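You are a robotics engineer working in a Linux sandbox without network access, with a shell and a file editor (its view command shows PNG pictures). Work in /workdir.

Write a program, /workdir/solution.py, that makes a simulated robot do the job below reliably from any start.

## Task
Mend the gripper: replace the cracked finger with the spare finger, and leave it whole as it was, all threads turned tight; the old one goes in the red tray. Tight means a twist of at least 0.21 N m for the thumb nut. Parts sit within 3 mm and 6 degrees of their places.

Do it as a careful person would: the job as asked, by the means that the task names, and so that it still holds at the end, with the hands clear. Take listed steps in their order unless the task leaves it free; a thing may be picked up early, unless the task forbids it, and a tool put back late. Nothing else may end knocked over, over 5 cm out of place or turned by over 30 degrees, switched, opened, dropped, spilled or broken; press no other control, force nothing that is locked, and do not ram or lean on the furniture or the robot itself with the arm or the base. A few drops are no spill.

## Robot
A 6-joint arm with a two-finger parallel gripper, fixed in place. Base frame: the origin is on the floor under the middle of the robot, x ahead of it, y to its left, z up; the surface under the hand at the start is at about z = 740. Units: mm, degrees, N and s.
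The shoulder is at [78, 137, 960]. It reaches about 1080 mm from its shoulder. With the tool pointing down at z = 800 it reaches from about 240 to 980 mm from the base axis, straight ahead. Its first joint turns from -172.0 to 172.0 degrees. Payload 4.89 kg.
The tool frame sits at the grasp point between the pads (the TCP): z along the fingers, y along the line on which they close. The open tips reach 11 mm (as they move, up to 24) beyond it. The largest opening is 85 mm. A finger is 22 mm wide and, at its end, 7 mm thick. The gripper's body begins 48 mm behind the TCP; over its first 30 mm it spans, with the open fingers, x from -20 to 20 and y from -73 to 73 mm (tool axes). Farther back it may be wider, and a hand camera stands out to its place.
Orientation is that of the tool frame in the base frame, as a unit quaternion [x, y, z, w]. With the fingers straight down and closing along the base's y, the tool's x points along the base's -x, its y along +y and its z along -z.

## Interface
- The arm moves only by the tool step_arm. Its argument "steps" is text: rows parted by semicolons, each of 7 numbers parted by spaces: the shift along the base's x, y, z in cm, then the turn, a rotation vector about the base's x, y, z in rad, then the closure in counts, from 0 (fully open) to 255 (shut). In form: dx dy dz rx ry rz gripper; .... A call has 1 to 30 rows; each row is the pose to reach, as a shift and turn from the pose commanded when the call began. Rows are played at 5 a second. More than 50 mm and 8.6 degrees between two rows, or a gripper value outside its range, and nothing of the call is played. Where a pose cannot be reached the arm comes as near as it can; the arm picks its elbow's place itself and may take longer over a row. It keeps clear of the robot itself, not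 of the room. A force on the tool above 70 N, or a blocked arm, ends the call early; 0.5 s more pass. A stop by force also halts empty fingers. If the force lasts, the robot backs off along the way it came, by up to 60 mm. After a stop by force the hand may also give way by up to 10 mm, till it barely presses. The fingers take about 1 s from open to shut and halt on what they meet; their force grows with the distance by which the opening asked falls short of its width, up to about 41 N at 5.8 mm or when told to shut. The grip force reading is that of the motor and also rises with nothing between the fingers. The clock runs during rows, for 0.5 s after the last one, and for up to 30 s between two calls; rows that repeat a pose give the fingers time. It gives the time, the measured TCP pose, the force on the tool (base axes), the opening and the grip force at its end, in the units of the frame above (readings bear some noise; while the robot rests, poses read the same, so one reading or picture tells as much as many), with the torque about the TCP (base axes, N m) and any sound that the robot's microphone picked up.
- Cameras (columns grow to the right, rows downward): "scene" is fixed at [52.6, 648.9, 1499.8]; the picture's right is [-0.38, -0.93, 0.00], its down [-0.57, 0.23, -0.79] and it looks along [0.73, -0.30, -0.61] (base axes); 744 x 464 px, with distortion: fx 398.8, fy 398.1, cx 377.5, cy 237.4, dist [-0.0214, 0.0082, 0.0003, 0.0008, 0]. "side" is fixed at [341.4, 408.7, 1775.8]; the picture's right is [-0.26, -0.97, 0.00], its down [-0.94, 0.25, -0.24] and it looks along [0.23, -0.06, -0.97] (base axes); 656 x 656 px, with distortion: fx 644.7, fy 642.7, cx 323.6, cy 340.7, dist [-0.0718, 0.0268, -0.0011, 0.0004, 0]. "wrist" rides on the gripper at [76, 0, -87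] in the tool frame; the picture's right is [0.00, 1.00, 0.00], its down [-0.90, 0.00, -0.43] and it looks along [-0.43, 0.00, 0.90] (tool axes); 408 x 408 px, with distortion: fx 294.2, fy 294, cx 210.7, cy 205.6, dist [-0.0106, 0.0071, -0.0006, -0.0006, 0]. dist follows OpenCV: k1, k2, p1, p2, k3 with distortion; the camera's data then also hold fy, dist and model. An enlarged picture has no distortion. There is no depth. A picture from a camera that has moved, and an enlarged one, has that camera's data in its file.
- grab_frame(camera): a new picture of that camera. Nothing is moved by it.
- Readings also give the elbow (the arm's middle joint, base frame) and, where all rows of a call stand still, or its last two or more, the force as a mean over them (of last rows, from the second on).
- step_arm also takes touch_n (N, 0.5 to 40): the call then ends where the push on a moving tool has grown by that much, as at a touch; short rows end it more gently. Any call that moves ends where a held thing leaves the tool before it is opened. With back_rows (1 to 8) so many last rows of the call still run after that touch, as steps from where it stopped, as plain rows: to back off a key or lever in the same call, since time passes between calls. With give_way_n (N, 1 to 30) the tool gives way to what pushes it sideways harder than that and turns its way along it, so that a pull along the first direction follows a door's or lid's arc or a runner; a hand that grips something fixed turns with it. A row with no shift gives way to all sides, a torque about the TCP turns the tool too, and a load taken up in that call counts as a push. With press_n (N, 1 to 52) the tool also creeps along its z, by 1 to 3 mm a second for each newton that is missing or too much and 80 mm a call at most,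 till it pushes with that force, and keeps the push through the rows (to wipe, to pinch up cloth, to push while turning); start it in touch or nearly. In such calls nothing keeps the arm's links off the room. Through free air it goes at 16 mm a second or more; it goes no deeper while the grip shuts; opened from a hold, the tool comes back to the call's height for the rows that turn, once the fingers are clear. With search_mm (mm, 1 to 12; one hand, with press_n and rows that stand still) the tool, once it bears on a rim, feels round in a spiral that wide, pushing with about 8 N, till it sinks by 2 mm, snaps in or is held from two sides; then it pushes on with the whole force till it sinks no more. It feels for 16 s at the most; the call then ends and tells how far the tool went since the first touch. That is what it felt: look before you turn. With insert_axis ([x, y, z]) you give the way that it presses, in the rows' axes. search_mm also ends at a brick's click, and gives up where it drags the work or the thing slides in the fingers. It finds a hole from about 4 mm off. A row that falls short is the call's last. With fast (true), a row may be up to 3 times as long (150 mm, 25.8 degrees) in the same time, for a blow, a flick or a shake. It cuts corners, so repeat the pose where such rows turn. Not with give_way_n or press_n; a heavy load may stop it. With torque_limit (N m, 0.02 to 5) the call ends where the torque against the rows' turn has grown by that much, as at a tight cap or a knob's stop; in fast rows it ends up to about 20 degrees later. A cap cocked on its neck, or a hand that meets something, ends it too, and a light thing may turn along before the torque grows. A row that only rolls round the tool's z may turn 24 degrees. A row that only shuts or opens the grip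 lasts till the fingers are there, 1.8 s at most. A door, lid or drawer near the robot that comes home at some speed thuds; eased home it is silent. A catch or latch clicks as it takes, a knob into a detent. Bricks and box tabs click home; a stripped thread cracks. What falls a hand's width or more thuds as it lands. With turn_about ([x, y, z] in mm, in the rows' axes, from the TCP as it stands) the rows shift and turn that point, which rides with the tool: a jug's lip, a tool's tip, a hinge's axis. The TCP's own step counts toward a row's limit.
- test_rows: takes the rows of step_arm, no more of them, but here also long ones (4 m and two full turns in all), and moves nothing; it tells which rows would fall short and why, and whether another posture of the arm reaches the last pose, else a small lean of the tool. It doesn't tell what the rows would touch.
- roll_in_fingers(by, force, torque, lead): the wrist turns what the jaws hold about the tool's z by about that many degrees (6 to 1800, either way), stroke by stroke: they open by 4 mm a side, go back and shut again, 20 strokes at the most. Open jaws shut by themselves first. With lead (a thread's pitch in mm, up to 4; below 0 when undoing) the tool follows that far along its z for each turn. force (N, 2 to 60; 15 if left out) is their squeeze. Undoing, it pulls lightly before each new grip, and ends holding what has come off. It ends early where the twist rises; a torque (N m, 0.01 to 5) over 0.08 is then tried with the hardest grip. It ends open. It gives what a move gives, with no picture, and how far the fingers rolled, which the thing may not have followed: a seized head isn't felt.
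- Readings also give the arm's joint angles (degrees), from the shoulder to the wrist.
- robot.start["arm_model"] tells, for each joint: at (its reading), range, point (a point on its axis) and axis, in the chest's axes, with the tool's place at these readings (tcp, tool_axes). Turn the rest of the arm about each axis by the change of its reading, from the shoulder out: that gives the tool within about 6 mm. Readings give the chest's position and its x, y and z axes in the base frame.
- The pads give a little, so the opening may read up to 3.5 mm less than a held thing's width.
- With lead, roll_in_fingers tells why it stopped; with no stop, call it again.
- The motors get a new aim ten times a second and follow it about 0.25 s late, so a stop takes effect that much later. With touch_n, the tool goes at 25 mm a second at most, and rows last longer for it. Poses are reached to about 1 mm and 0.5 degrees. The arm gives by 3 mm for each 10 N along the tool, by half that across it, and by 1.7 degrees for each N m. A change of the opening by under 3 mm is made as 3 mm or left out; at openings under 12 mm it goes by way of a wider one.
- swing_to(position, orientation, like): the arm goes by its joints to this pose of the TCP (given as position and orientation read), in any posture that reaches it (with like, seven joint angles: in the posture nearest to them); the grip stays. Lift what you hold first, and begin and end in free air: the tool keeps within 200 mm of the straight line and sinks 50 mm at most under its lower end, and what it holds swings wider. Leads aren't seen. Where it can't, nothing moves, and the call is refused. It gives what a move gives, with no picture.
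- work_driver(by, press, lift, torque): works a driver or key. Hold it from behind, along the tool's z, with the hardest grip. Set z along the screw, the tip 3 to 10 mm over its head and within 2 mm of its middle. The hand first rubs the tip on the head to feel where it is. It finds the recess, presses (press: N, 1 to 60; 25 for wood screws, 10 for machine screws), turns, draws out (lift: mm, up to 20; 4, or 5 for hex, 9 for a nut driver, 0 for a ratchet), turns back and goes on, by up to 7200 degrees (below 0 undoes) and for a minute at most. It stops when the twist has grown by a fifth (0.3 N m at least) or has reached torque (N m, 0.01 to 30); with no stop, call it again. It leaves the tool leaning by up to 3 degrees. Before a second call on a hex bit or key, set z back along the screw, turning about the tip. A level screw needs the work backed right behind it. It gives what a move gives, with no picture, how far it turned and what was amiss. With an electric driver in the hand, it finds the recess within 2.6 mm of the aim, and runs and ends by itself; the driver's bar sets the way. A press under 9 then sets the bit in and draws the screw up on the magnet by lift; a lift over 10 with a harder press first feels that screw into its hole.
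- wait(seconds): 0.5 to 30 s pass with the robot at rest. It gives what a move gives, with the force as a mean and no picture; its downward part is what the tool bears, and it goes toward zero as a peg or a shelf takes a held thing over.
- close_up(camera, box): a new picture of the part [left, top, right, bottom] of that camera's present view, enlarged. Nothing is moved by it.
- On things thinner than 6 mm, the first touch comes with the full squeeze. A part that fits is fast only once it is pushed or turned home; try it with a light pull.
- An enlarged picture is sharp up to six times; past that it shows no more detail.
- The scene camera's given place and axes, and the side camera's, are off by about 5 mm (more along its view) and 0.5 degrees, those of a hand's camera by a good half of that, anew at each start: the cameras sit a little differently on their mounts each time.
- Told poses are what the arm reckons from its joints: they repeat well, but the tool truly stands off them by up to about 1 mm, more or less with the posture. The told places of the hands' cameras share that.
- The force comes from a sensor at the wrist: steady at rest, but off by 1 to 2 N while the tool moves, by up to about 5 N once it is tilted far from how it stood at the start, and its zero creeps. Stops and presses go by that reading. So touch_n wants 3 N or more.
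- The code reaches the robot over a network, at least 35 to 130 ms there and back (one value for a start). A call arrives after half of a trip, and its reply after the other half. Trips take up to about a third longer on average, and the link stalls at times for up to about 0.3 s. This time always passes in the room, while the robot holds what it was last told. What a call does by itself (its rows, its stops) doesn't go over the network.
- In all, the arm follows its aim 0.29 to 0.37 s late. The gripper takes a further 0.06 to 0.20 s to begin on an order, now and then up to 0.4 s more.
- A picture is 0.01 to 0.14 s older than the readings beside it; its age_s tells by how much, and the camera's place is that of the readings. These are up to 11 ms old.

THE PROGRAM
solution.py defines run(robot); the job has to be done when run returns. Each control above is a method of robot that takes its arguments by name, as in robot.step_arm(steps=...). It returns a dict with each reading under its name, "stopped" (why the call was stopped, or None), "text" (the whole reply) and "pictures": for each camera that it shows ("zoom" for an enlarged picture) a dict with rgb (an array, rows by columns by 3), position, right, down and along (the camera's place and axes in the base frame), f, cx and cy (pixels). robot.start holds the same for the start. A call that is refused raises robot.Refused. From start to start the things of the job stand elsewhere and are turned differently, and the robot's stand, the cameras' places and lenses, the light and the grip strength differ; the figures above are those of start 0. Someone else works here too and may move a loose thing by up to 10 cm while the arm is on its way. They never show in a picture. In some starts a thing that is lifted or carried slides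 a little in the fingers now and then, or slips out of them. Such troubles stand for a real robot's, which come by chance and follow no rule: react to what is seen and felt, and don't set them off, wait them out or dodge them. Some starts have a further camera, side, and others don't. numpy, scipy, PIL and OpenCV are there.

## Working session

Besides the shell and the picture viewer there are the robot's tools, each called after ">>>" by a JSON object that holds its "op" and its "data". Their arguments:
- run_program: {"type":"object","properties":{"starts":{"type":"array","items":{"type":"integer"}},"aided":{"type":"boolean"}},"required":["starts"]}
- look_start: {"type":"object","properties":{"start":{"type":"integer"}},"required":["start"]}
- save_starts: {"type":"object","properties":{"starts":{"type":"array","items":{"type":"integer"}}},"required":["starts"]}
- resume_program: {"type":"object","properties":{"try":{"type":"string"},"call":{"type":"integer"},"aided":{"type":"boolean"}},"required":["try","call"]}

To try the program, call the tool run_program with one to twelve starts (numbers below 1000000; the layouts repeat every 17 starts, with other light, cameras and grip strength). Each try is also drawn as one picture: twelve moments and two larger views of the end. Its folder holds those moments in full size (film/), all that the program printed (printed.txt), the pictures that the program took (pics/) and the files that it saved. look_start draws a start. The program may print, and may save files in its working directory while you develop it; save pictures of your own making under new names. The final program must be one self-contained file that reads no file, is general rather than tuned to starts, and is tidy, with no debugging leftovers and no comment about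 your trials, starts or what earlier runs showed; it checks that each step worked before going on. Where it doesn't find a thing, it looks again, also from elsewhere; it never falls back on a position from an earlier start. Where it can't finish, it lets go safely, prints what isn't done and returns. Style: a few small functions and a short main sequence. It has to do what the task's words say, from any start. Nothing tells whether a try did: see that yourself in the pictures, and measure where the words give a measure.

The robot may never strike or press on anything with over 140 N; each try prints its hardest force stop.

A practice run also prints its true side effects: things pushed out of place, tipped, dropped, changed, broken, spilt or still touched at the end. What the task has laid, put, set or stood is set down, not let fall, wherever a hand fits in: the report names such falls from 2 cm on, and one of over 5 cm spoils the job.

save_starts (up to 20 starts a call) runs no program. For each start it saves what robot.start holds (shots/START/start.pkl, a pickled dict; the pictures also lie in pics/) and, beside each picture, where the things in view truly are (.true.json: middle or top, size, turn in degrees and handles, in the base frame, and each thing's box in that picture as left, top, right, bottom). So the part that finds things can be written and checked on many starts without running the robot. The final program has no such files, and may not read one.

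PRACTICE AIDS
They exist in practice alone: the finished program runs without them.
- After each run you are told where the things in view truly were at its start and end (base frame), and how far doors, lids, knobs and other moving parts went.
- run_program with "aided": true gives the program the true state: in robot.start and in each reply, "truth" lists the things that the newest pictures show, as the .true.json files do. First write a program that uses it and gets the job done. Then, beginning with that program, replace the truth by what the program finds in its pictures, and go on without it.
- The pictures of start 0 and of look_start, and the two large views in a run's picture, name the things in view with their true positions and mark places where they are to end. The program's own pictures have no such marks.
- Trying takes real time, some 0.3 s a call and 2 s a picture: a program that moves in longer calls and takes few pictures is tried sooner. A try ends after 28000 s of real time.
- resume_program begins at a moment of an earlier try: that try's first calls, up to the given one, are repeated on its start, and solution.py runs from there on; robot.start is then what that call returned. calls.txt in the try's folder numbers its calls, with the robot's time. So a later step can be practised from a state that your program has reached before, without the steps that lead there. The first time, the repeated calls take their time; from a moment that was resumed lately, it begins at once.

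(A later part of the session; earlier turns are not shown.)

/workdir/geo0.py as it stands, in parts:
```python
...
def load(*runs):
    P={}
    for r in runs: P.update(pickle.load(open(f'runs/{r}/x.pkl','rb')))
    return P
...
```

```bash
cd /workdir; ls; echo; cat lib0.py; echo ------; cat vis.py; echo ------; cat geo0.py; echo -----; cat mk.py
```

```text
ana0.py
ana1.py
e1.py
g1.py
g2.py
geo0.py
lib0.py
mk.py
mont.py
pics
runs
shots
solution.py
start0
v
vis.py

import numpy as np, cv2, pickle
from scipy.spatial.transform import Rotation as Rot

def tool_down(yaw):
    return Rot.from_euler('z', yaw, degrees=True) * Rot.from_quat([0,1,0,0])
def yaw_of(q):
    m=Rot.from_quat(q).as_matrix(); return np.degrees(np.arctan2(-m[1,0],-m[0,0]))
OUT={}
def show(tag,r):
    extra={k:v for k,v in r.items() if k not in ('text','time_s','position','orientation','ft_force','moment','gripper_width','grasp_force','joint angles','elbow','chest position','chest axes','truth','pictures','stopped',"joints allow a turn about the tool's z of",'arm_model')}
    print(tag,'t',r['time_s'],'p',r['position'],'yaw %.1f'%yaw_of(r['orientation']),'F',r['ft_force'],'M',r['moment'],'w',r['gripper_width'],'gf',r['grasp_force'],'stop',r['stopped'],extra)
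def truth(r,*names):
    t=r['truth']
    t=t['things'] if isinstance(t,dict) else t
    for x in t:
        if x['name'] in names: print('     T',{k:v for k,v in x.items() if k not in('box','size')})
class Arm:
    def __init__(s, robot, g=0):
        s.r=robot; s.last=robot.start; s.g=g; s.sync()
    def sync(s):
        s.p=np.array(s.last['position'],float); s.R=Rot.from_quat(s.last['orientation'])
    def move(s,p=None,R=None,g=None,step=40,hold=0,**kw):
        p=s.p if p is None else np.array(p,float); R=s.R if R is None else R; g=s.g if g is None else g
        d=p-s.p; rv=(R*s.R.inv()).as_rotvec()
        n=max(1,int(np.ceil(max(np.linalg.norm(d)/step,np.degrees(np.linalg.norm(rv))/8))))
        rows=['%.3f %.3f %.3f %.5f %.5f %.5f %d'%(*(d*k/n/10),*(rv*k/n),g) for k in range(1,n+1)]
        rows+=rows[-1:]*hold
        s.last=s.r.step_arm(steps='; '.join(rows),**kw)
        s.p=p; s.R=R; s.g=g
        if s.last['stopped'] or kw: s.sync()
        show('move %s g%d'%(p,g),s.last)
        return s.last
    def roll(s,**kw):
        s.last=s.r.roll_in_fingers(**kw); s.sync(); show('roll %s'%kw,s.last); return s.last
    def pic(s,name,cam='wrist',box=None):
        r=s.r.close_up(camera=cam,box=box) if box else s.r.grab_frame(camera=cam)
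        for k,v in r['pictures'].items():
            OUT[name]=dict(v,pose=(s.last['position'],s.last['orientation']),width=s.last['gripper_width'],truth=r.get('truth'))
            cv2.imwrite(f'x_{name}.png',v['rgb'][:,:,::-1])
        pickle.dump(OUT,open('x.pkl','wb'))
        return r
    def picat(s,name,cam,P,half):
        c=s.r.start['pictures'][cam] if cam in s.r.start['pictures'] else CAMS[cam]
        d=np.array(P)-c['position']; z=d@c['along']
        u=c['cx']+c['f']*(d@c['right'])/z; v=c['cy']+c['f']*(d@c['down'])/z
        return s.pic(name,cam,[int(u-half),int(v-half),int(u+half),int(v+half)])
CAMS={'scene':{"position": [52.6, 648.9, 1499.8], "right": [-0.3767, -0.9263, 0.0], "down": [-0.5692, 0.2314, -0.789], "along": [0.7309, -0.2972, -0.6144], "f": 398.8, "cx": 377.5, "cy": 237.4},'side':{"position": [341.4, 408.7, 1775.8], "right": [-0.2611, -0.9653, 0.0], "down": [-0.9378, 0.2536, -0.2371], "along": [0.2289, -0.0619, -0.9715], "f": 644.7, "cx": 323.6, "cy": 340.7}}
def rows_to(a, seq, **kw):
    """seq: list of (p,yaw,g)"""
    rows=[]
    y0=yaw_of(a.R.as_quat())
    for p,yaw,g in seq:
        d=(np.array(p)-a.p)/10; rv=(tool_down(yaw)*a.R.inv()).as_rotvec()
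        rows.append('%.3f %.3f %.3f %.5f %.5f %.5f %d'%(*d,*rv,g))
    a.last=a.r.step_arm(steps='; '.join(rows),**kw)
    a.p=np.array(seq[-1][0],float); a.R=tool_down(seq[-1][1]); a.g=seq[-1][2]
    if a.last['stopped']: a.sync()
    return a.last
def unscrew(a,x,y,yaw0,z=833,verbose=True):
    lo,hi=yaw0-56,yaw0+56
    P=lambda z:[x,y,z]
    a.move([x,y,880],tool_down(lo),g=135)
    a.move(P(z),step=12)
    for i in range(20):
        seq=[(P(z),lo,200)]+[(P(z+1.25*k*22.4/360),lo+22.4*k,200) for k in range(1,6)]
        z+=1.25*112/360
        seq+=[(P(z+2),hi,200)]
        r=rows_to(a,seq)
        show('stroke %d z %.1f'%(i,z),r)
        if r['stopped']: print('STOPPED'); return
        if r['position'][2]>z+1.4:
            r=rows_to(a,[(P(z+5),hi,200)]); show('pull',r)
            if r['position'][2]>z+4: break
        r=rows_to(a,[(P(z),hi,200),(P(z),hi,135)]+[(P(z),hi-22.4*k,135) for k in range(1,6)])
    truth(r,'thumb nut')
    a.move(P(z+25),step=8)
    a.move(P(z+45),tool_down(yaw0))
------
import numpy as np, cv2
from itertools import product
from scipy.spatial import ConvexHull
from scipy.spatial.transform import Rotation as Rot

def frame(p=(0,0,0), turn=(0,0,0)):
    T=np.eye(4); T[:3,:3]=Rot.from_rotvec(turn,degrees=True).as_matrix(); T[:3,3]=p; return T
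def apply(T,P): return np.asarray(P,float)@T[:3,:3].T+T[:3,3]
inv=np.linalg.inv
def unit(v): return v/np.maximum(np.linalg.norm(v,axis=-1,keepdims=True),1e-9)
def box(x,y,z): return np.array(list(product(x,y,z)),float)
def disc(r,zs,n=32):
    a=np.arange(n)*2*np.pi/n
    return np.array([(r*np.cos(t),r*np.sin(t),z) for t in a for z in zs])
class Shape:
    def __init__(s,solids,marks=(),spacing=1.5):
        s.planes=[]; rows=[]
        for v in solids:
            h=ConvexHull(v); s.planes.append(np.unique(h.equations.round(6),axis=0))
            for i,(tri,nb) in enumerate(zip(h.simplices,h.neighbors)):
                for k,j in enumerate(nb):
                    n1,n2=h.equations[i,:3],h.equations[j,:3]
                    if j>i and n1@n2<0.9999:
                        a,b=v[np.delete(tri,k)]; n=max(1,round(np.linalg.norm(b-a)/spacing))
                        rows+=[(a+(b-a)*(m+.5)/n,unit(b-a),n1,n2) for m in range(n)]
        s.points,s.along,s.n1,s.n2=np.array(rows).transpose(1,0,2)
        s.marks=marks
    def hides(s,eye,P,limit=np.inf):
        hit=np.zeros(len(P),bool)
        for pl in s.planes:
            den=(P-eye)@pl[:,:3].T
            t=-(pl[:,:3]@eye+pl[:,3])/np.where(abs(den)<1e-9,1e-9,den)
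            enter=np.where(den<0,t,0).max(1); leave=np.where(den>=0,t,np.inf).min(1)
            hit|=enter<np.minimum(leave,limit)
        return hit
    def outline(s,eye):
        v=s.points-eye
        rim=(np.sum(v*s.n1,1)>0)!=(np.sum(v*s.n2,1)>0)
        P=s.points[rim]; out=unit(np.cross(s.along[rim],v[rim]))
        out*=np.sign(np.sum(out*(s.n1+s.n2)[rim],1))[:,None]
        free=~s.hides(eye,P+0.3*out)
        return P[free],out[free]
def camera(pic):
    T=np.eye(4); T[:3]=np.array([pic['right'],pic['down'],pic['along'],pic['position']]).T; return T
def pixels(pic,Q):
    x=Q[...,:2]/np.maximum(Q[...,2:],1)
    k1,k2=pic.get('dist',(0,0))[:2]; r=np.minimum((x*x).sum(-1,keepdims=True),2)
    return x*(1+k1*r+k2*r*r)*[pic['f'],pic.get('fy',pic['f'])]+[pic['cx'],pic['cy']]
def sample(im,uv):
    return cv2.remap(im,uv.astype(np.float32),None,cv2.INTER_LINEAR,borderMode=cv2.BORDER_REPLICATE)
def match(pic,img,Q,O,reach):
    uv=pixels(pic,Q); n=unit(pixels(pic,Q+0.1*O)-uv)
    s=np.arange(-reach-2,reach+3)
    line=sample(img,uv[:,None]+n[:,None]*s[None,:,None])
    g=np.linalg.norm(line[:,2:]-line[:,:-2],axis=2)
    k=g[:,1:-1].argmax(1)+1; i=np.arange(len(k))
    a,b,c=g[i,k-1],g[i,k],g[i,k+1]
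    off=s[k+1]+np.clip(0.5*(a-c)/np.minimum(a-2*b+c,-1e-6),-1,1)
    h,w=img.shape[:2]
    ok=(uv>3).all(1)&(uv<[w-4,h-4]).all(1)&(b>12)&(b>=a)&(b>=c)
    return uv+n*off[:,None],n,ok,uv
------
import numpy as np, cv2, pickle
from scipy.spatial.transform import Rotation as Rot
from scipy.optimize import least_squares
def load(*runs):
    P={}
    for r in runs: P.update(pickle.load(open(f'runs/{r}/x.pkl','rb')))
    return P
def cam(p,c=np.zeros(6)):
    R=np.array([p['right'],p['down'],p['along']]).T; t=np.array(p['position'])
    return R@Rot.from_rotvec(c[3:]).as_matrix(), t+R@c[:3]
def proj(p,X,c=np.zeros(6)):
    R,t=cam(p,c); q=(np.atleast_2d(X)-t)@R; x=q[:,:2]/q[:,2:]
    if 'dist' in p:
        k1,k2,p1,p2,k3=p['dist']; r=(x**2).sum(1,keepdims=True); x=x*(1+k1*r+k2*r*r)
    return x*[p['f'],p.get('fy',p['f'])]+[p['cx'],p['cy']]
def back(p,uv,z,c=np.zeros(6),axis=2):
    R,t=cam(p,c); d=R@[(uv[0]-p['cx'])/p['f'],(uv[1]-p['cy'])/p['f'],1]
    return t+d*(z-t[axis])/d[axis]
-----
import sys,cv2,numpy as np
d=sys.argv[1]; size=int(sys.argv[2]); cols=int(sys.argv[3]); names=sys.argv[4:]
ims=[]
for n in names:
    im=cv2.imread(f'{d}/x_{n}.png') if not n.endswith('.png') else cv2.imread(f'{d}/{n}')
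    s=size/max(im.shape[:2]); im=cv2.resize(im,None,fx=s,fy=s,interpolation=cv2.INTER_CUBIC if s>1 else cv2.INTER_AREA)
    c=np.zeros((size,size,3),np.uint8); c[:im.shape[0],:im.shape[1]]=im[:size,:size]; cv2.putText(c,n[-22:],(5,20),0,0.6,(0,255,255),2); ims.append(c)
while len(ims)%cols: ims.append(ims[0]*0)
cv2.imwrite('v/a.png',np.vstack([np.hstack(ims[i:i+cols]) for i in range(0,len(ims),cols)]))
```

```bash
cd /workdir; cat g2.py; echo -----; cat e1.py; echo; cat shots/0/pics/000_scene.true.json | python -c "
import json,sys
d=json.load(sys.stdin)
print(type(d))
for t in (d if isinstance(d,list) else d.get('things',d)): print(t)
"; ls runs
```

```text
from vis import *
import pickle,sys
from geo0 import load
from scipy.optimize import least_squares
P=load('002_start0','006_start0','007_start0')
def finger(q):
    fh,bl,bw,ch,cl,cw,vin,vtop,vz=q
    S=[box((-21,21),(-13,13),(0,fh)),box((-bl,bl),(-bw,bw),(fh,vz))]
    for s in (-1,1):
        m=vin+(vtop-vin)*(ch-vz)/(56-vz)
        S.append(np.vstack([box((s*vin,s*bl),(-bw,bw),(vz,)),box((s*m,s*bl),(-bw,bw),(ch,)),box((s*vtop,s*cl),(-cw,cw),(56,))]))
    return S
def nut(q): return [disc(q[0],(q[1],18))]
def plate(q):
    hw,th,wl,ww,hole,rl,rin=q
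    S=[]
    xs=[(-178,hole,hole)]+[(x,wl,ww) for x in (-130,-65,0,65,130)]+[(178,hole,hole)]
    left=-200
    for x,a,b in xs:
        S.append(box((left,x-a),(-hw,hw),(0,th)))
        for s in (-1,1): S.append(box((x-a,x+a),(s*b,s*hw),(0,th)))
        left=x+a
    S.append(box((left,200),(-hw,hw),(0,th)))
    for s in (-1,1): S.append(box((-rl,rl),(s*rin,s*24),(0,14)))
    return S
def F(x,y,z,yaw): return frame((x,y,z),(0,0,yaw))
items=[ # name, model, pose, pics, free
 ('spare',finger,F(589,42,744,-125),['sp0','sp1','dz_zoom']),
 ('f220',finger,F(640,220,792,-90),['s0','r0']),
 ('nutA',nut,F(640,172,806,0),['bz_zoom','cz_zoom']),
 ('plate',plate,F(441,351,740,-90),['pl_mid','pl_end','pl_end0','p4']),
 ('plate0',plate,F(640,350,802,-90),['bz_zoom','p0','n4z']),
]
Q0={finger:[8,18,7,48,15.5,4.5,3,12,36],nut:[14.85,6],plate:[21,4,19,8,5,150,21]}
sl={};x0=[0]*6
for m in Q0: sl[m]=slice(len(x0),len(x0)+len(Q0[m])); x0+=Q0[m]
for it in items: sl[it[0]]=slice(len(x0),len(x0)+3); x0+=[0,0,0]
x=np.array(x0,float); x0=x.copy()
def pose(it,x):
    d=x[sl[it[0]]]; return it[2]@frame((d[0],d[1],0),(0,0,d[2]))
def camof(p,x): return camera(p)@frame(x[:3],x[3:6])
def bary(m,q,Pts):
    # derivative of edge points wrt shape params by nearest-edge interpolation
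    V=np.vstack(m(q)); Vs=m(q); idx=[];o=0;E=[]
    for v in Vs:
        for i in range(len(v)):
            for j in range(i): E.append((o+i,o+j))
        o+=len(v)
    E=np.array(E); A=V[E[:,0]];B=V[E[:,1]]; d=B-A; L=np.maximum((d*d).sum(1),1e-9)
    t=np.clip(((Pts[:,None]-A)*d).sum(2)/L,0,1); dist=np.linalg.norm(Pts[:,None]-A-t[...,None]*d,axis=2)+1e-6*np.sqrt(L)
    k=dist.argmin(1); return E[k],t[np.arange(len(k)),k]
for reach in (14,10,7,5,4,3,3,2,2):
    obs=[]
    for it in items:
        sh=Shape(it[1](x[sl[it[1]]]),spacing=1.5 if it[1]!=plate else 3)
        for n in it[3]:
            p=P[n]; T=inv(camof(p,x))@pose(it,x); pts,out=sh.outline(inv(T)[:3,3])
            if it[0]=='plate0':
                keep=abs(pts[:,0])>158 
                keep&=~((abs(abs(pts[:,0])-178)<7)&(abs(pts[:,1])<7))
                pts,out=pts[keep],out[keep]
            if it[0]=='f220': keep=pts[:,2]>25; pts,out=pts[keep],out[keep]
            img=cv2.GaussianBlur(p['rgb'].astype(np.float32),(0,0),0.7)
            tg,nn,ok,uv=match(p,img,apply(T,pts),out@T[:3,:3].T,reach)
            ok&=apply(T,pts)[:,2]>30
            e,t=bary(it[1],x[sl[it[1]]],pts[ok]); obs.append((it,p,e,t,tg[ok],nn[ok],n,uv))
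    def res(x):
        r=[]
        for it,p,e,t,tg,nn,_,_ in obs:
            V=np.vstack(it[1](x[sl[it[1]]])); pts=V[e[:,0]]*(1-t[:,None])+V[e[:,1]]*t[:,None]
            r.append(((pixels(p,apply(inv(camof(p,x))@pose(it,x),pts))-tg)*nn).sum(1))
        return np.concatenate(r+[(x-x0)*0.15])
    x=least_squares(res,x,loss='cauchy',f_scale=max(0.5,reach/5),max_nfev=15).x
np.set_printoptions(precision=2,suppress=True)
print('cam',x[:6]); [print(getattr(k,'__name__',k),x[v]) for k,v in sl.items()]
print(np.median(abs(res(x))))
ims={}
for it,p,e,t,tg,nn,n,uv in obs:
    im=ims.setdefault(n,cv2.resize(p['rgb'][:,:,::-1],(816,816),interpolation=cv2.INTER_CUBIC))
    for u in uv:
        if abs(u).max()<2000: cv2.circle(im,tuple(((u*2+0.5)*8).astype(int)),8,(0,0,255),-1,cv2.LINE_AA,3)
for n,im in ims.items(): cv2.imwrite(f'v/x_{n}.png',im)
-----
def run(robot):
    a=Arm(robot,g=200)
    x,y=639.2,172.1
    P=lambda z:[x,y,z]
    lo,hi=34,146
    a.move(P(860),tool_down(hi))
    a.move(P(852),step=5)
    r=a.move(P(832),step=2,touch_n=4); truth(r,'thumb nut')
    z=r['position'][2]
    a.p=np.array(P(z)); a.R=tool_down(hi)
    for i in range(25):
        seq=[(P(z),hi,200)]+[(P(z-1.0-1.25*k*22.4/360),hi-22.4*k,200) for k in range(1,6)]
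        z-=1.25*112/360
        if i>=17:
            show('grip',rows_to(a,seq[:1]))
            done=False
            for k in range(1,29):
                r=rows_to(a,[(P(z),hi-4*k,200)]*2); print('  yaw %.1f'%yaw_of(r['orientation']),r['position'][2],r['moment'],r['ft_force'])
                if r['moment'][2]>0.33: done=True; break
            truth(r,'thumb nut')
            if done: break
        else:
            r=rows_to(a,seq,torque_limit=0.15)
            show('stroke %d z %.1f'%(i,z),r); truth(r,'thumb nut')
            if r['stopped']: break
        r=rows_to(a,[(P(z),lo,200),(P(z),lo,135)]+[(P(z),lo+22.4*k,135) for k in range(1,6)])
    y0=yaw_of(r['orientation'])
    for k in range(1,16):
        r=rows_to(a,[(P(z),y0-2*k,200)]*2); print('  more yaw %.1f'%yaw_of(r['orientation']),r['position'][2],r['moment'],r['ft_force'],r['gripper_width'],r['grasp_force'],[l for l in r['text'].split('\n') if 'sound' in l or 'hear' in l]); truth(r,'thumb nut')

<class 'dict'>
{'name': 'blue finger', 'centre': [640.0, 480.0, 820.0], 'size': [42.0, 26.0, 56.0], 'yaw': -90.0, 'tilt': 0, 'foot_top_z': [792.0, 848.0], 'box': [342, 301, 359, 321]}
{'name': 'blue finger', 'centre': [640.0, 415.0, 820.0], 'size': [42.0, 26.0, 56.0], 'yaw': -90.0, 'tilt': 0, 'foot_top_z': [792.0, 848.0], 'box': [369, 292, 386, 312]}
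{'name': 'blue finger', 'centre': [640.0, 350.0, 820.0], 'size': [42.0, 26.0, 56.0], 'yaw': -90.0, 'tilt': 0, 'foot_top_z': [792.0, 848.0], 'box': [396, 285, 412, 305]}
{'name': 'spare finger', 'centre': [589.0, 42.0, 772.0], 'size': [42.0, 26.0, 56.0], 'yaw': -125.0, 'tilt': 0, 'foot_top_z': [744.0, 800.0], 'box': [511, 279, 532, 300]}
{'name': 'blue finger', 'centre': [640.0, 220.0, 820.0], 'size': [42.0, 26.0, 56.0], 'yaw': -90.0, 'tilt': 0, 'foot_top_z': [792.0, 848.0], 'box': [445, 269, 461, 289]}
{'name': 'keeper plate', 'centre': [640.0, 350.0, 809.0], 'size': [400.0, 48.0, 14.0], 'yaw': -90.0, 'tilt': 0, 'foot_top_z': [802.0, 816.0], 'box': [318, 274, 481, 333]}
{'name': 'thumb nut', 'centre': [640.0, 528.0, 815.0], 'size': [30.0, 30.0, 18.0], 'yaw': -90.0, 'tilt': 0, 'foot_top_z': [806.0, 824.0], 'box': [323, 311, 337, 326]}
{'name': 'thumb nut', 'centre': [640.0, 172.0, 815.0], 'size': [30.0, 30.0, 18.0], 'yaw': -90.0, 'tilt': 0, 'foot_top_z': [806.0, 824.0], 'box': [464, 270, 476, 282]}
{'name': 'cracked finger', 'centre': [640.0, 285.0, 820.0], 'size': [42.0, 26.0, 56.0], 'yaw': -90.0, 'tilt': 0, 'foot_top_z': [792.0, 848.0], 'box': [421, 277, 437, 296]}
{'name': 'red tray', 'top': [636.0, 627.0, 744.0], 'size': [120.0, 100.0], 'yaw': -152.0}
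{'name': 'green tray', 'centre': [589.0, 42.0, 750.0], 'size': [130.0, 110.0, 20.0], 'yaw': -125.0, 'tilt': 0, 'foot_top_z': [740.0, 760.0], 'box': [494, 274, 550, 316]}
002_start0
003_start0
004_start0
005_start0
006_start0
007_start0
008_start0
```

View /workdir/start0/pics/000_side.png

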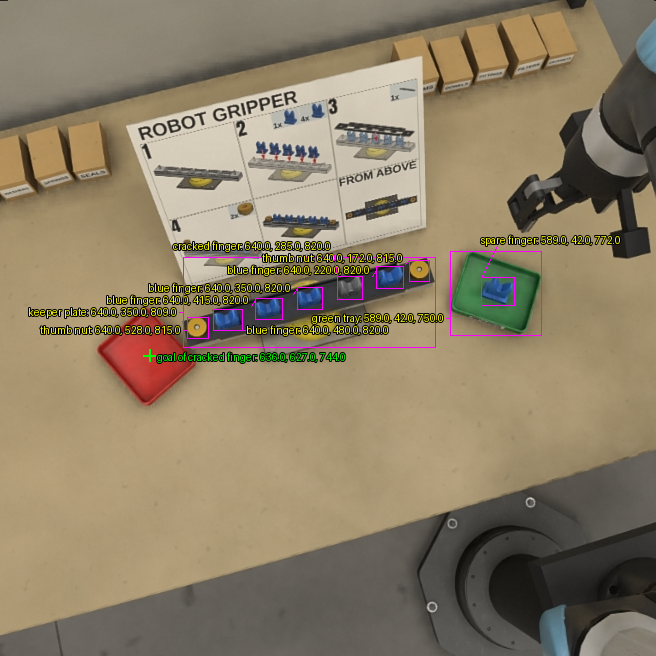

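View /workdir/start0/pics/000_scene.png

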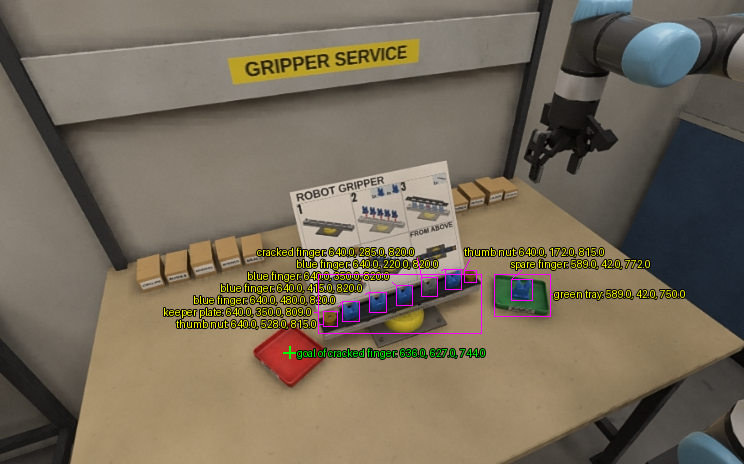

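View /workdir/start0/pics/000_wrist.png

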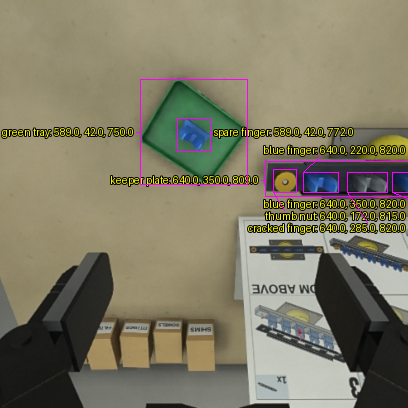

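```bash
cd /workdir; ls runs/00[2367]_start0/*.png | sed 's/.*runs.//' | tr '\n' ' '; mkdir -p v/all; cp runs/002_start0/x_*.png runs/003_start0/x_*.png runs/006_start0/x_*.png runs/007_start0/x_*.png v/all/; python mk.py v/all 408 4 bz_zoom cz_zoom dz_zoom az_zoom n0 n1 n4 n4z p0 p1 p3 p4; cp v/a.png v/b.png; python mk.py v/all 408 4 pl_mid pl_end r0 r90 f0 f1 f2 f3 k0 k90 s0 sp0
```

```text
002_start0/film.png 002_start0/x_az_zoom.png 002_start0/x_bz_zoom.png 002_start0/x_cz_zoom.png 002_start0/x_dz_zoom.png 002_start0/x_leaf_zoom.png 002_start0/x_sc_zoom.png 003_start0/film.png 003_start0/x_g0.png 003_start0/x_g100.png 003_start0/x_g130.png 003_start0/x_g160.png 003_start0/x_g200.png 003_start0/x_g255.png 003_start0/x_g50.png 003_start0/x_n0.png 003_start0/x_n0s.png 003_start0/x_n1.png 003_start0/x_n1s.png 003_start0/x_n2.png 003_start0/x_n2s.png 003_start0/x_n3.png 003_start0/x_n3s.png 006_start0/film.png 006_start0/x_n4.png 006_start0/x_n4s.png 006_start0/x_n4z.png 006_start0/x_n5.png 006_start0/x_p0.png 006_start0/x_p1.png 006_start0/x_p2.png 006_start0/x_p2s.png 006_start0/x_p3.png 006_start0/x_p3s.png 006_start0/x_p4.png 007_start0/film.png 007_start0/x_f0.png 007_start0/x_f1.png 007_start0/x_f2.png 007_start0/x_f2s.png 007_start0/x_f3.png 007_start0/x_k0.png 007_start0/x_k90.png 007_start0/x_pl_end.png 007_start0/x_pl_end0.png 007_start0/x_pl_mid.png 007_start0/x_r0.png 007_start0/x_r90.png 007_start0/x_s0.png 007_start0/x_s90.png 007_start0/x_side1.png 007_start0/x_side2.png 007_start0/x_sp0.png 007_start0/x_sp1.png 
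```

View /workdir/v/b.png

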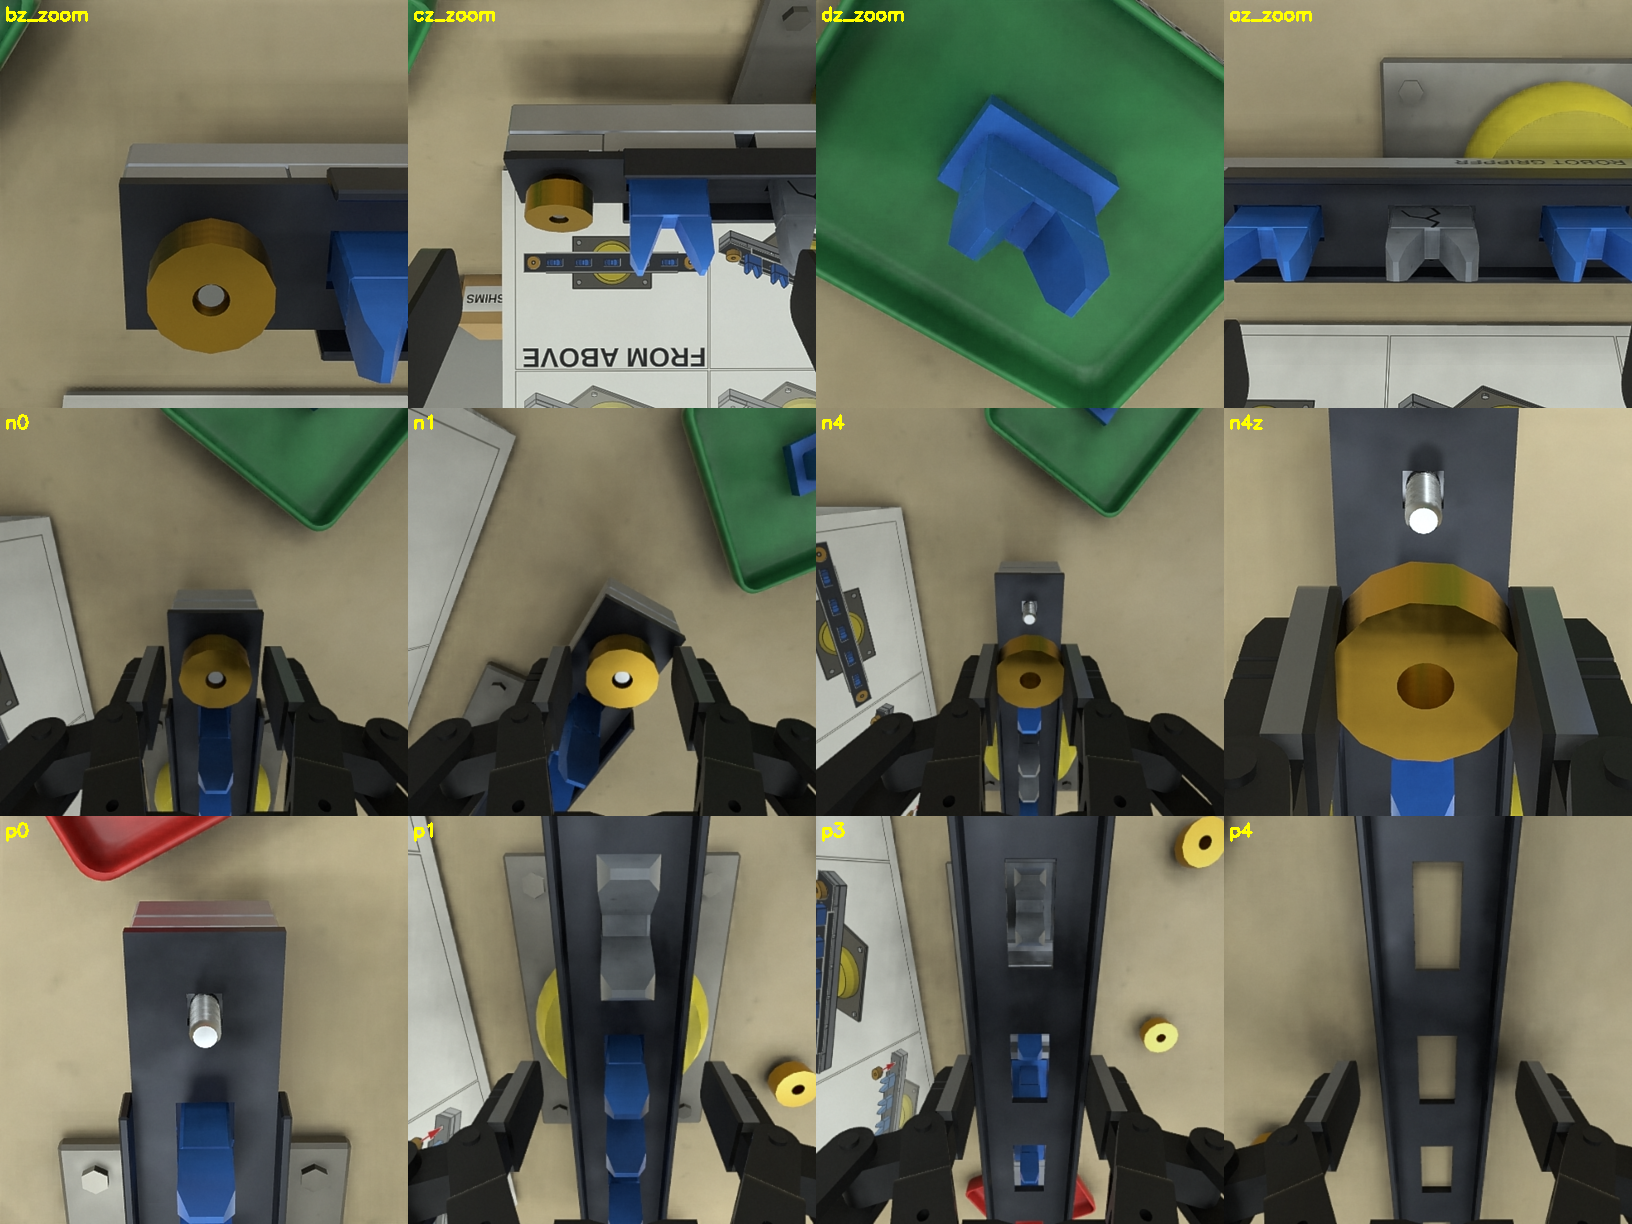

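View /workdir/v/a.png

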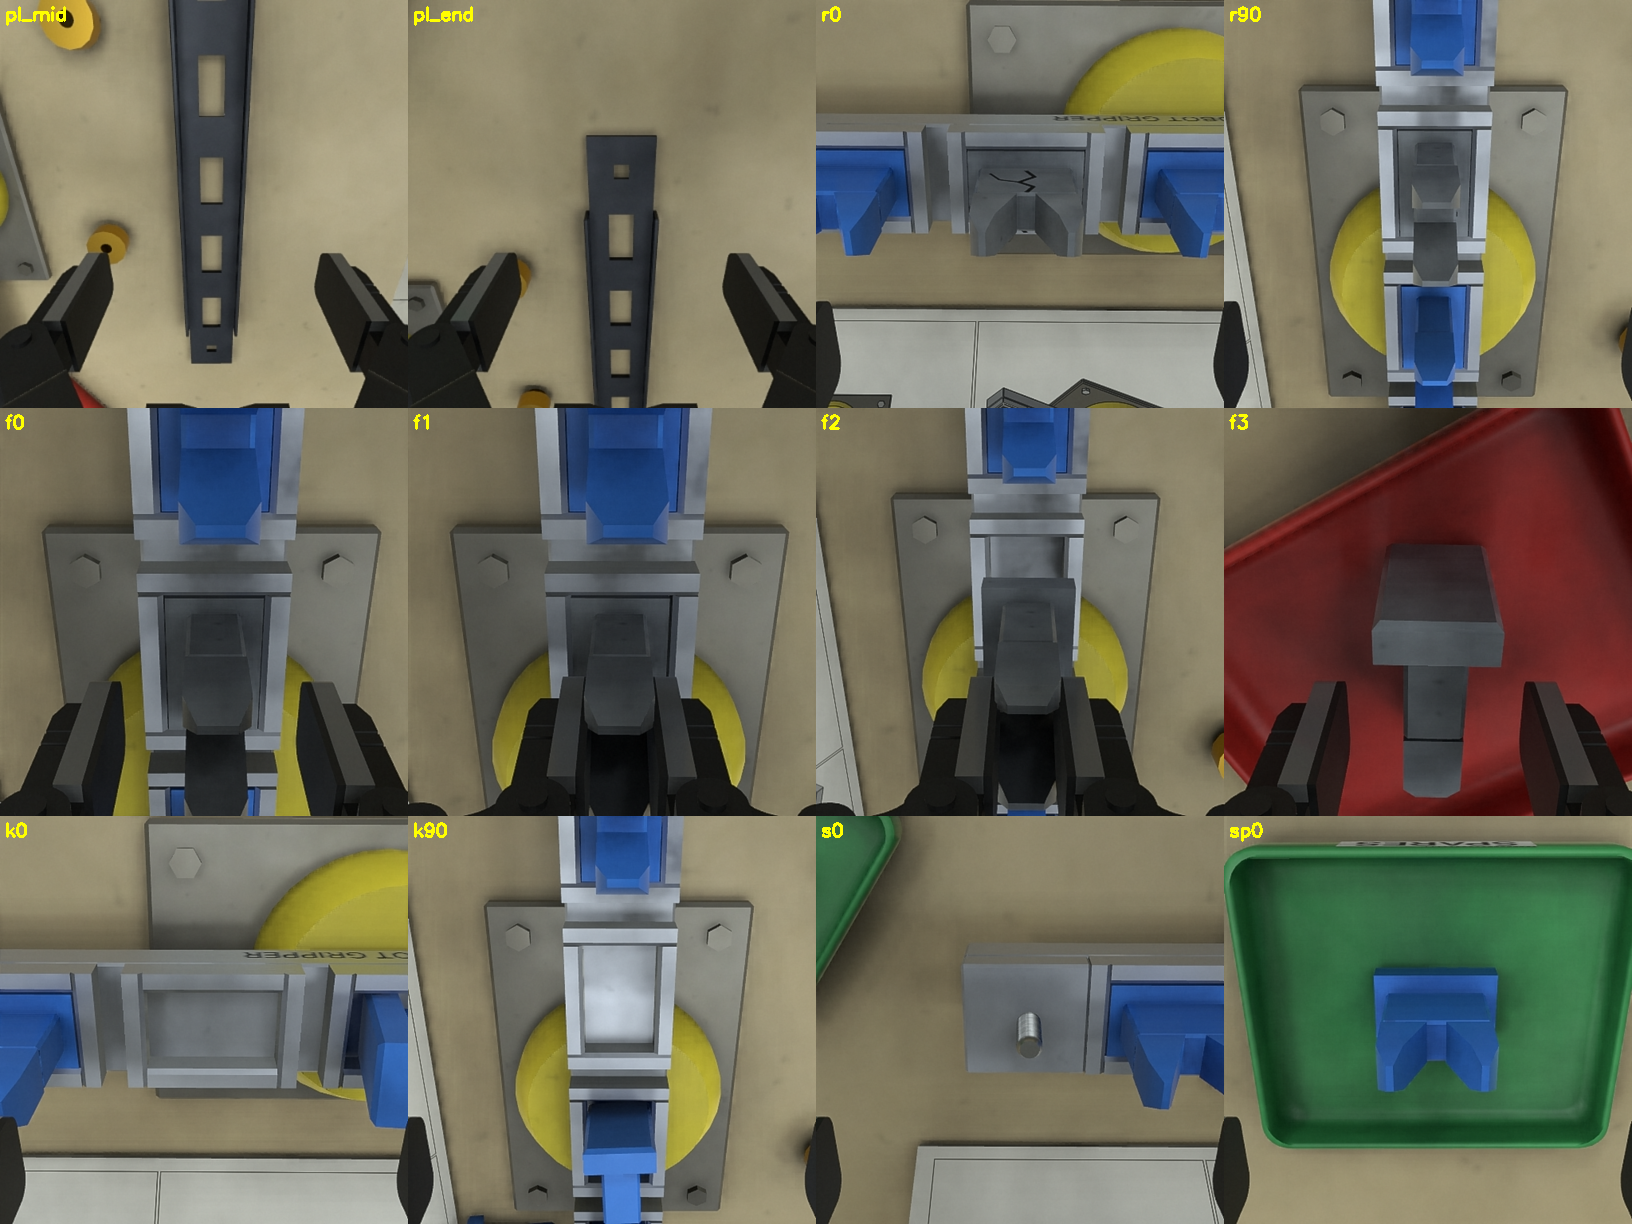

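```bash
cd /workdir; cat > ana2.py <<'E'
import pickle,json,numpy as np,glob,cv2
np.set_printoptions(precision=0,suppress=True,linewidth=200)
def things(n):
    T={}
    for f in glob.glob(f'shots/{n}/pics/*.true.json'):
        d=json.load(open(f)); d=d['things'] if isinstance(d,dict) else d
        for t in d: T[(t['name'],tuple(t.get('centre',t.get('top'))))]=t
    return list(T.values())
if __name__=='__main__':
  for n in range(17):
    s=pickle.load(open(f'shots/{n}/start.pkl','rb')); T=things(n)
    g=lambda name:[t for t in T if t['name']==name][0]
    p=g('keeper plate'); c=np.array(p['centre'][:2]); a=np.radians(p['yaw']); u=np.array([np.cos(a),np.sin(a)]); v=np.array([-u[1],u[0]])
    loc=lambda t:np.array([(np.array(t.get('centre',t.get('top'))[:2])-c)@u,(np.array(t.get('centre',t.get('top'))[:2])-c)@v,(t['yaw']-p['yaw']+90)%180-90])
    print(n,c,p['yaw'],'spare',loc(g('spare finger')),'red',loc(g('red tray')),'start',np.array(s['position']),np.array(s['joint angles']))
  print(s['arm_model'])
  ims=[]
  for n in list(range(0,32)):
    s=pickle.load(open(f'shots/{n}/start.pkl','rb')); ims.append(cv2.resize(s['pictures']['wrist']['rgb'][:,:,::-1],(204,204),interpolation=cv2.INTER_AREA))
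  cv2.imwrite('v/a.png',np.vstack([np.hstack(ims[i:i+8]) for i in range(0,32,8)]))
E
python ana2.py
```

```text
0 [640. 350.] -90.0 spare [308. -51. -35.] red [-277.   -4.  -62.] start [ 572.   70. 1117.] [-7.  1.  0. 93. 94. 90. -7.]
1 [740. -50.] -90.0 spare [335.  41.  12.] red [-209.  -24.   56.] start [ 525.  195. 1069.] [  7.   0.   0. 101. 101.  90.   7.]
2 [640. 300.] -90.0 spare [ 259. -102.  -21.] red [-247.   32.  -16.] start [ 547.  100. 1122.] [-4. -2.  0. 95. 93. 90. -4.]
3 [640. 450.] -90.0 spare [215. -71.  -8.] red [-272.  -30.   -3.] start [ 406.  344. 1081.] [ 29.  -2.   0. 102.  99.  90.  29.]
4 [640. 350.] -90.0 spare [278. 110. -33.] red [-193.  -95.    4.] start [ 116.  460. 1064.] [ 66.  -6.   0. 107. 101.  90.  66.]
5 [740. 400.] -90.0 spare [287. -74.   5.] red [-235.   25.   66.] start [ 557.  -61. 1117.] [-22.  -1.   0.  95.  94.  90. -22.]
6 [640. 400.] -90.0 spare [ 168. -101.  -21.] red [-256.   23.  -15.] start [ 155.  410. 1034.] [ 58. -11.   0. 116. 105.  90.  58.]
7 [690. 450.] -90.0 spare [308.  47. -29.] red [-155. -103.   52.] start [ 465.  382. 1052.] [ 29.   8.   0.  95. 103.  90.  29.]
8 [ 700. -558.] -135.0 spare [268.  26.  26.] red [-211.   -4.   18.] start [ 512.   64. 1094.] [ -9.  -7.   0. 104.  97.  90.  -9.]
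9 [740. 350.] -90.0 spare [ 305. -108.    6.] red [-214.   12.   34.] start [ 560.  -23. 1039.] [-18.   0.   0. 105. 106.  90. -18.]
10 [690. 300.] -90.0 spare [293. -25. -36.] red [-225.  -12.  -53.] start [ 543.  138. 1058.] [  0.   0.   0. 102. 103.  90.   0.]
11 [640. 250.] -90.0 spare [308. 130.  29.] red [-217.  -38.  -23.] start [ 624.  128. 1031.] [ -0.  12.   0.  94. 105.  90.  -0.]
12 [740. 350.] -90.0 spare [225. -65.  38.] red [-221.  -77.   -2.] start [ 555.  -76. 1096.] [-24.  -1.   0.  98.  97.  90. -24.]
13 [ 250. -640.] 180.0 spare [ 202. -125.   31.] red [-214.  -15.  -36.] start [-256. -732. 1133.] [-123.   48.    0.   22.   70.   90. -123.]
14 [640. 250.] -90.0 spare [296.  56.   7.] red [-259.   42.   70.] start [ 268.  469. 1028.] [ 51.   3.   0. 104. 107.  90.  51.]Traceback (most recent call last):
  File "/workdir/ana2.py", line 15, in <module>
    print(n,c,p['yaw'],'spare',loc(g('spare finger')),'red',loc(g('red tray')),'start',np.array(s['position']),np.array(s['joint angles']))
                                                                ~^^^^^^^^^^^^
  File "/workdir/ana2.py", line 12, in <lambda>
    g=lambda name:[t for t in T if t['name']==name][0]
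                  ~~~~~~~~~~~~~~~~~~~~~~~~~~~~~~~~~^^^
IndexError: list index out of range
```

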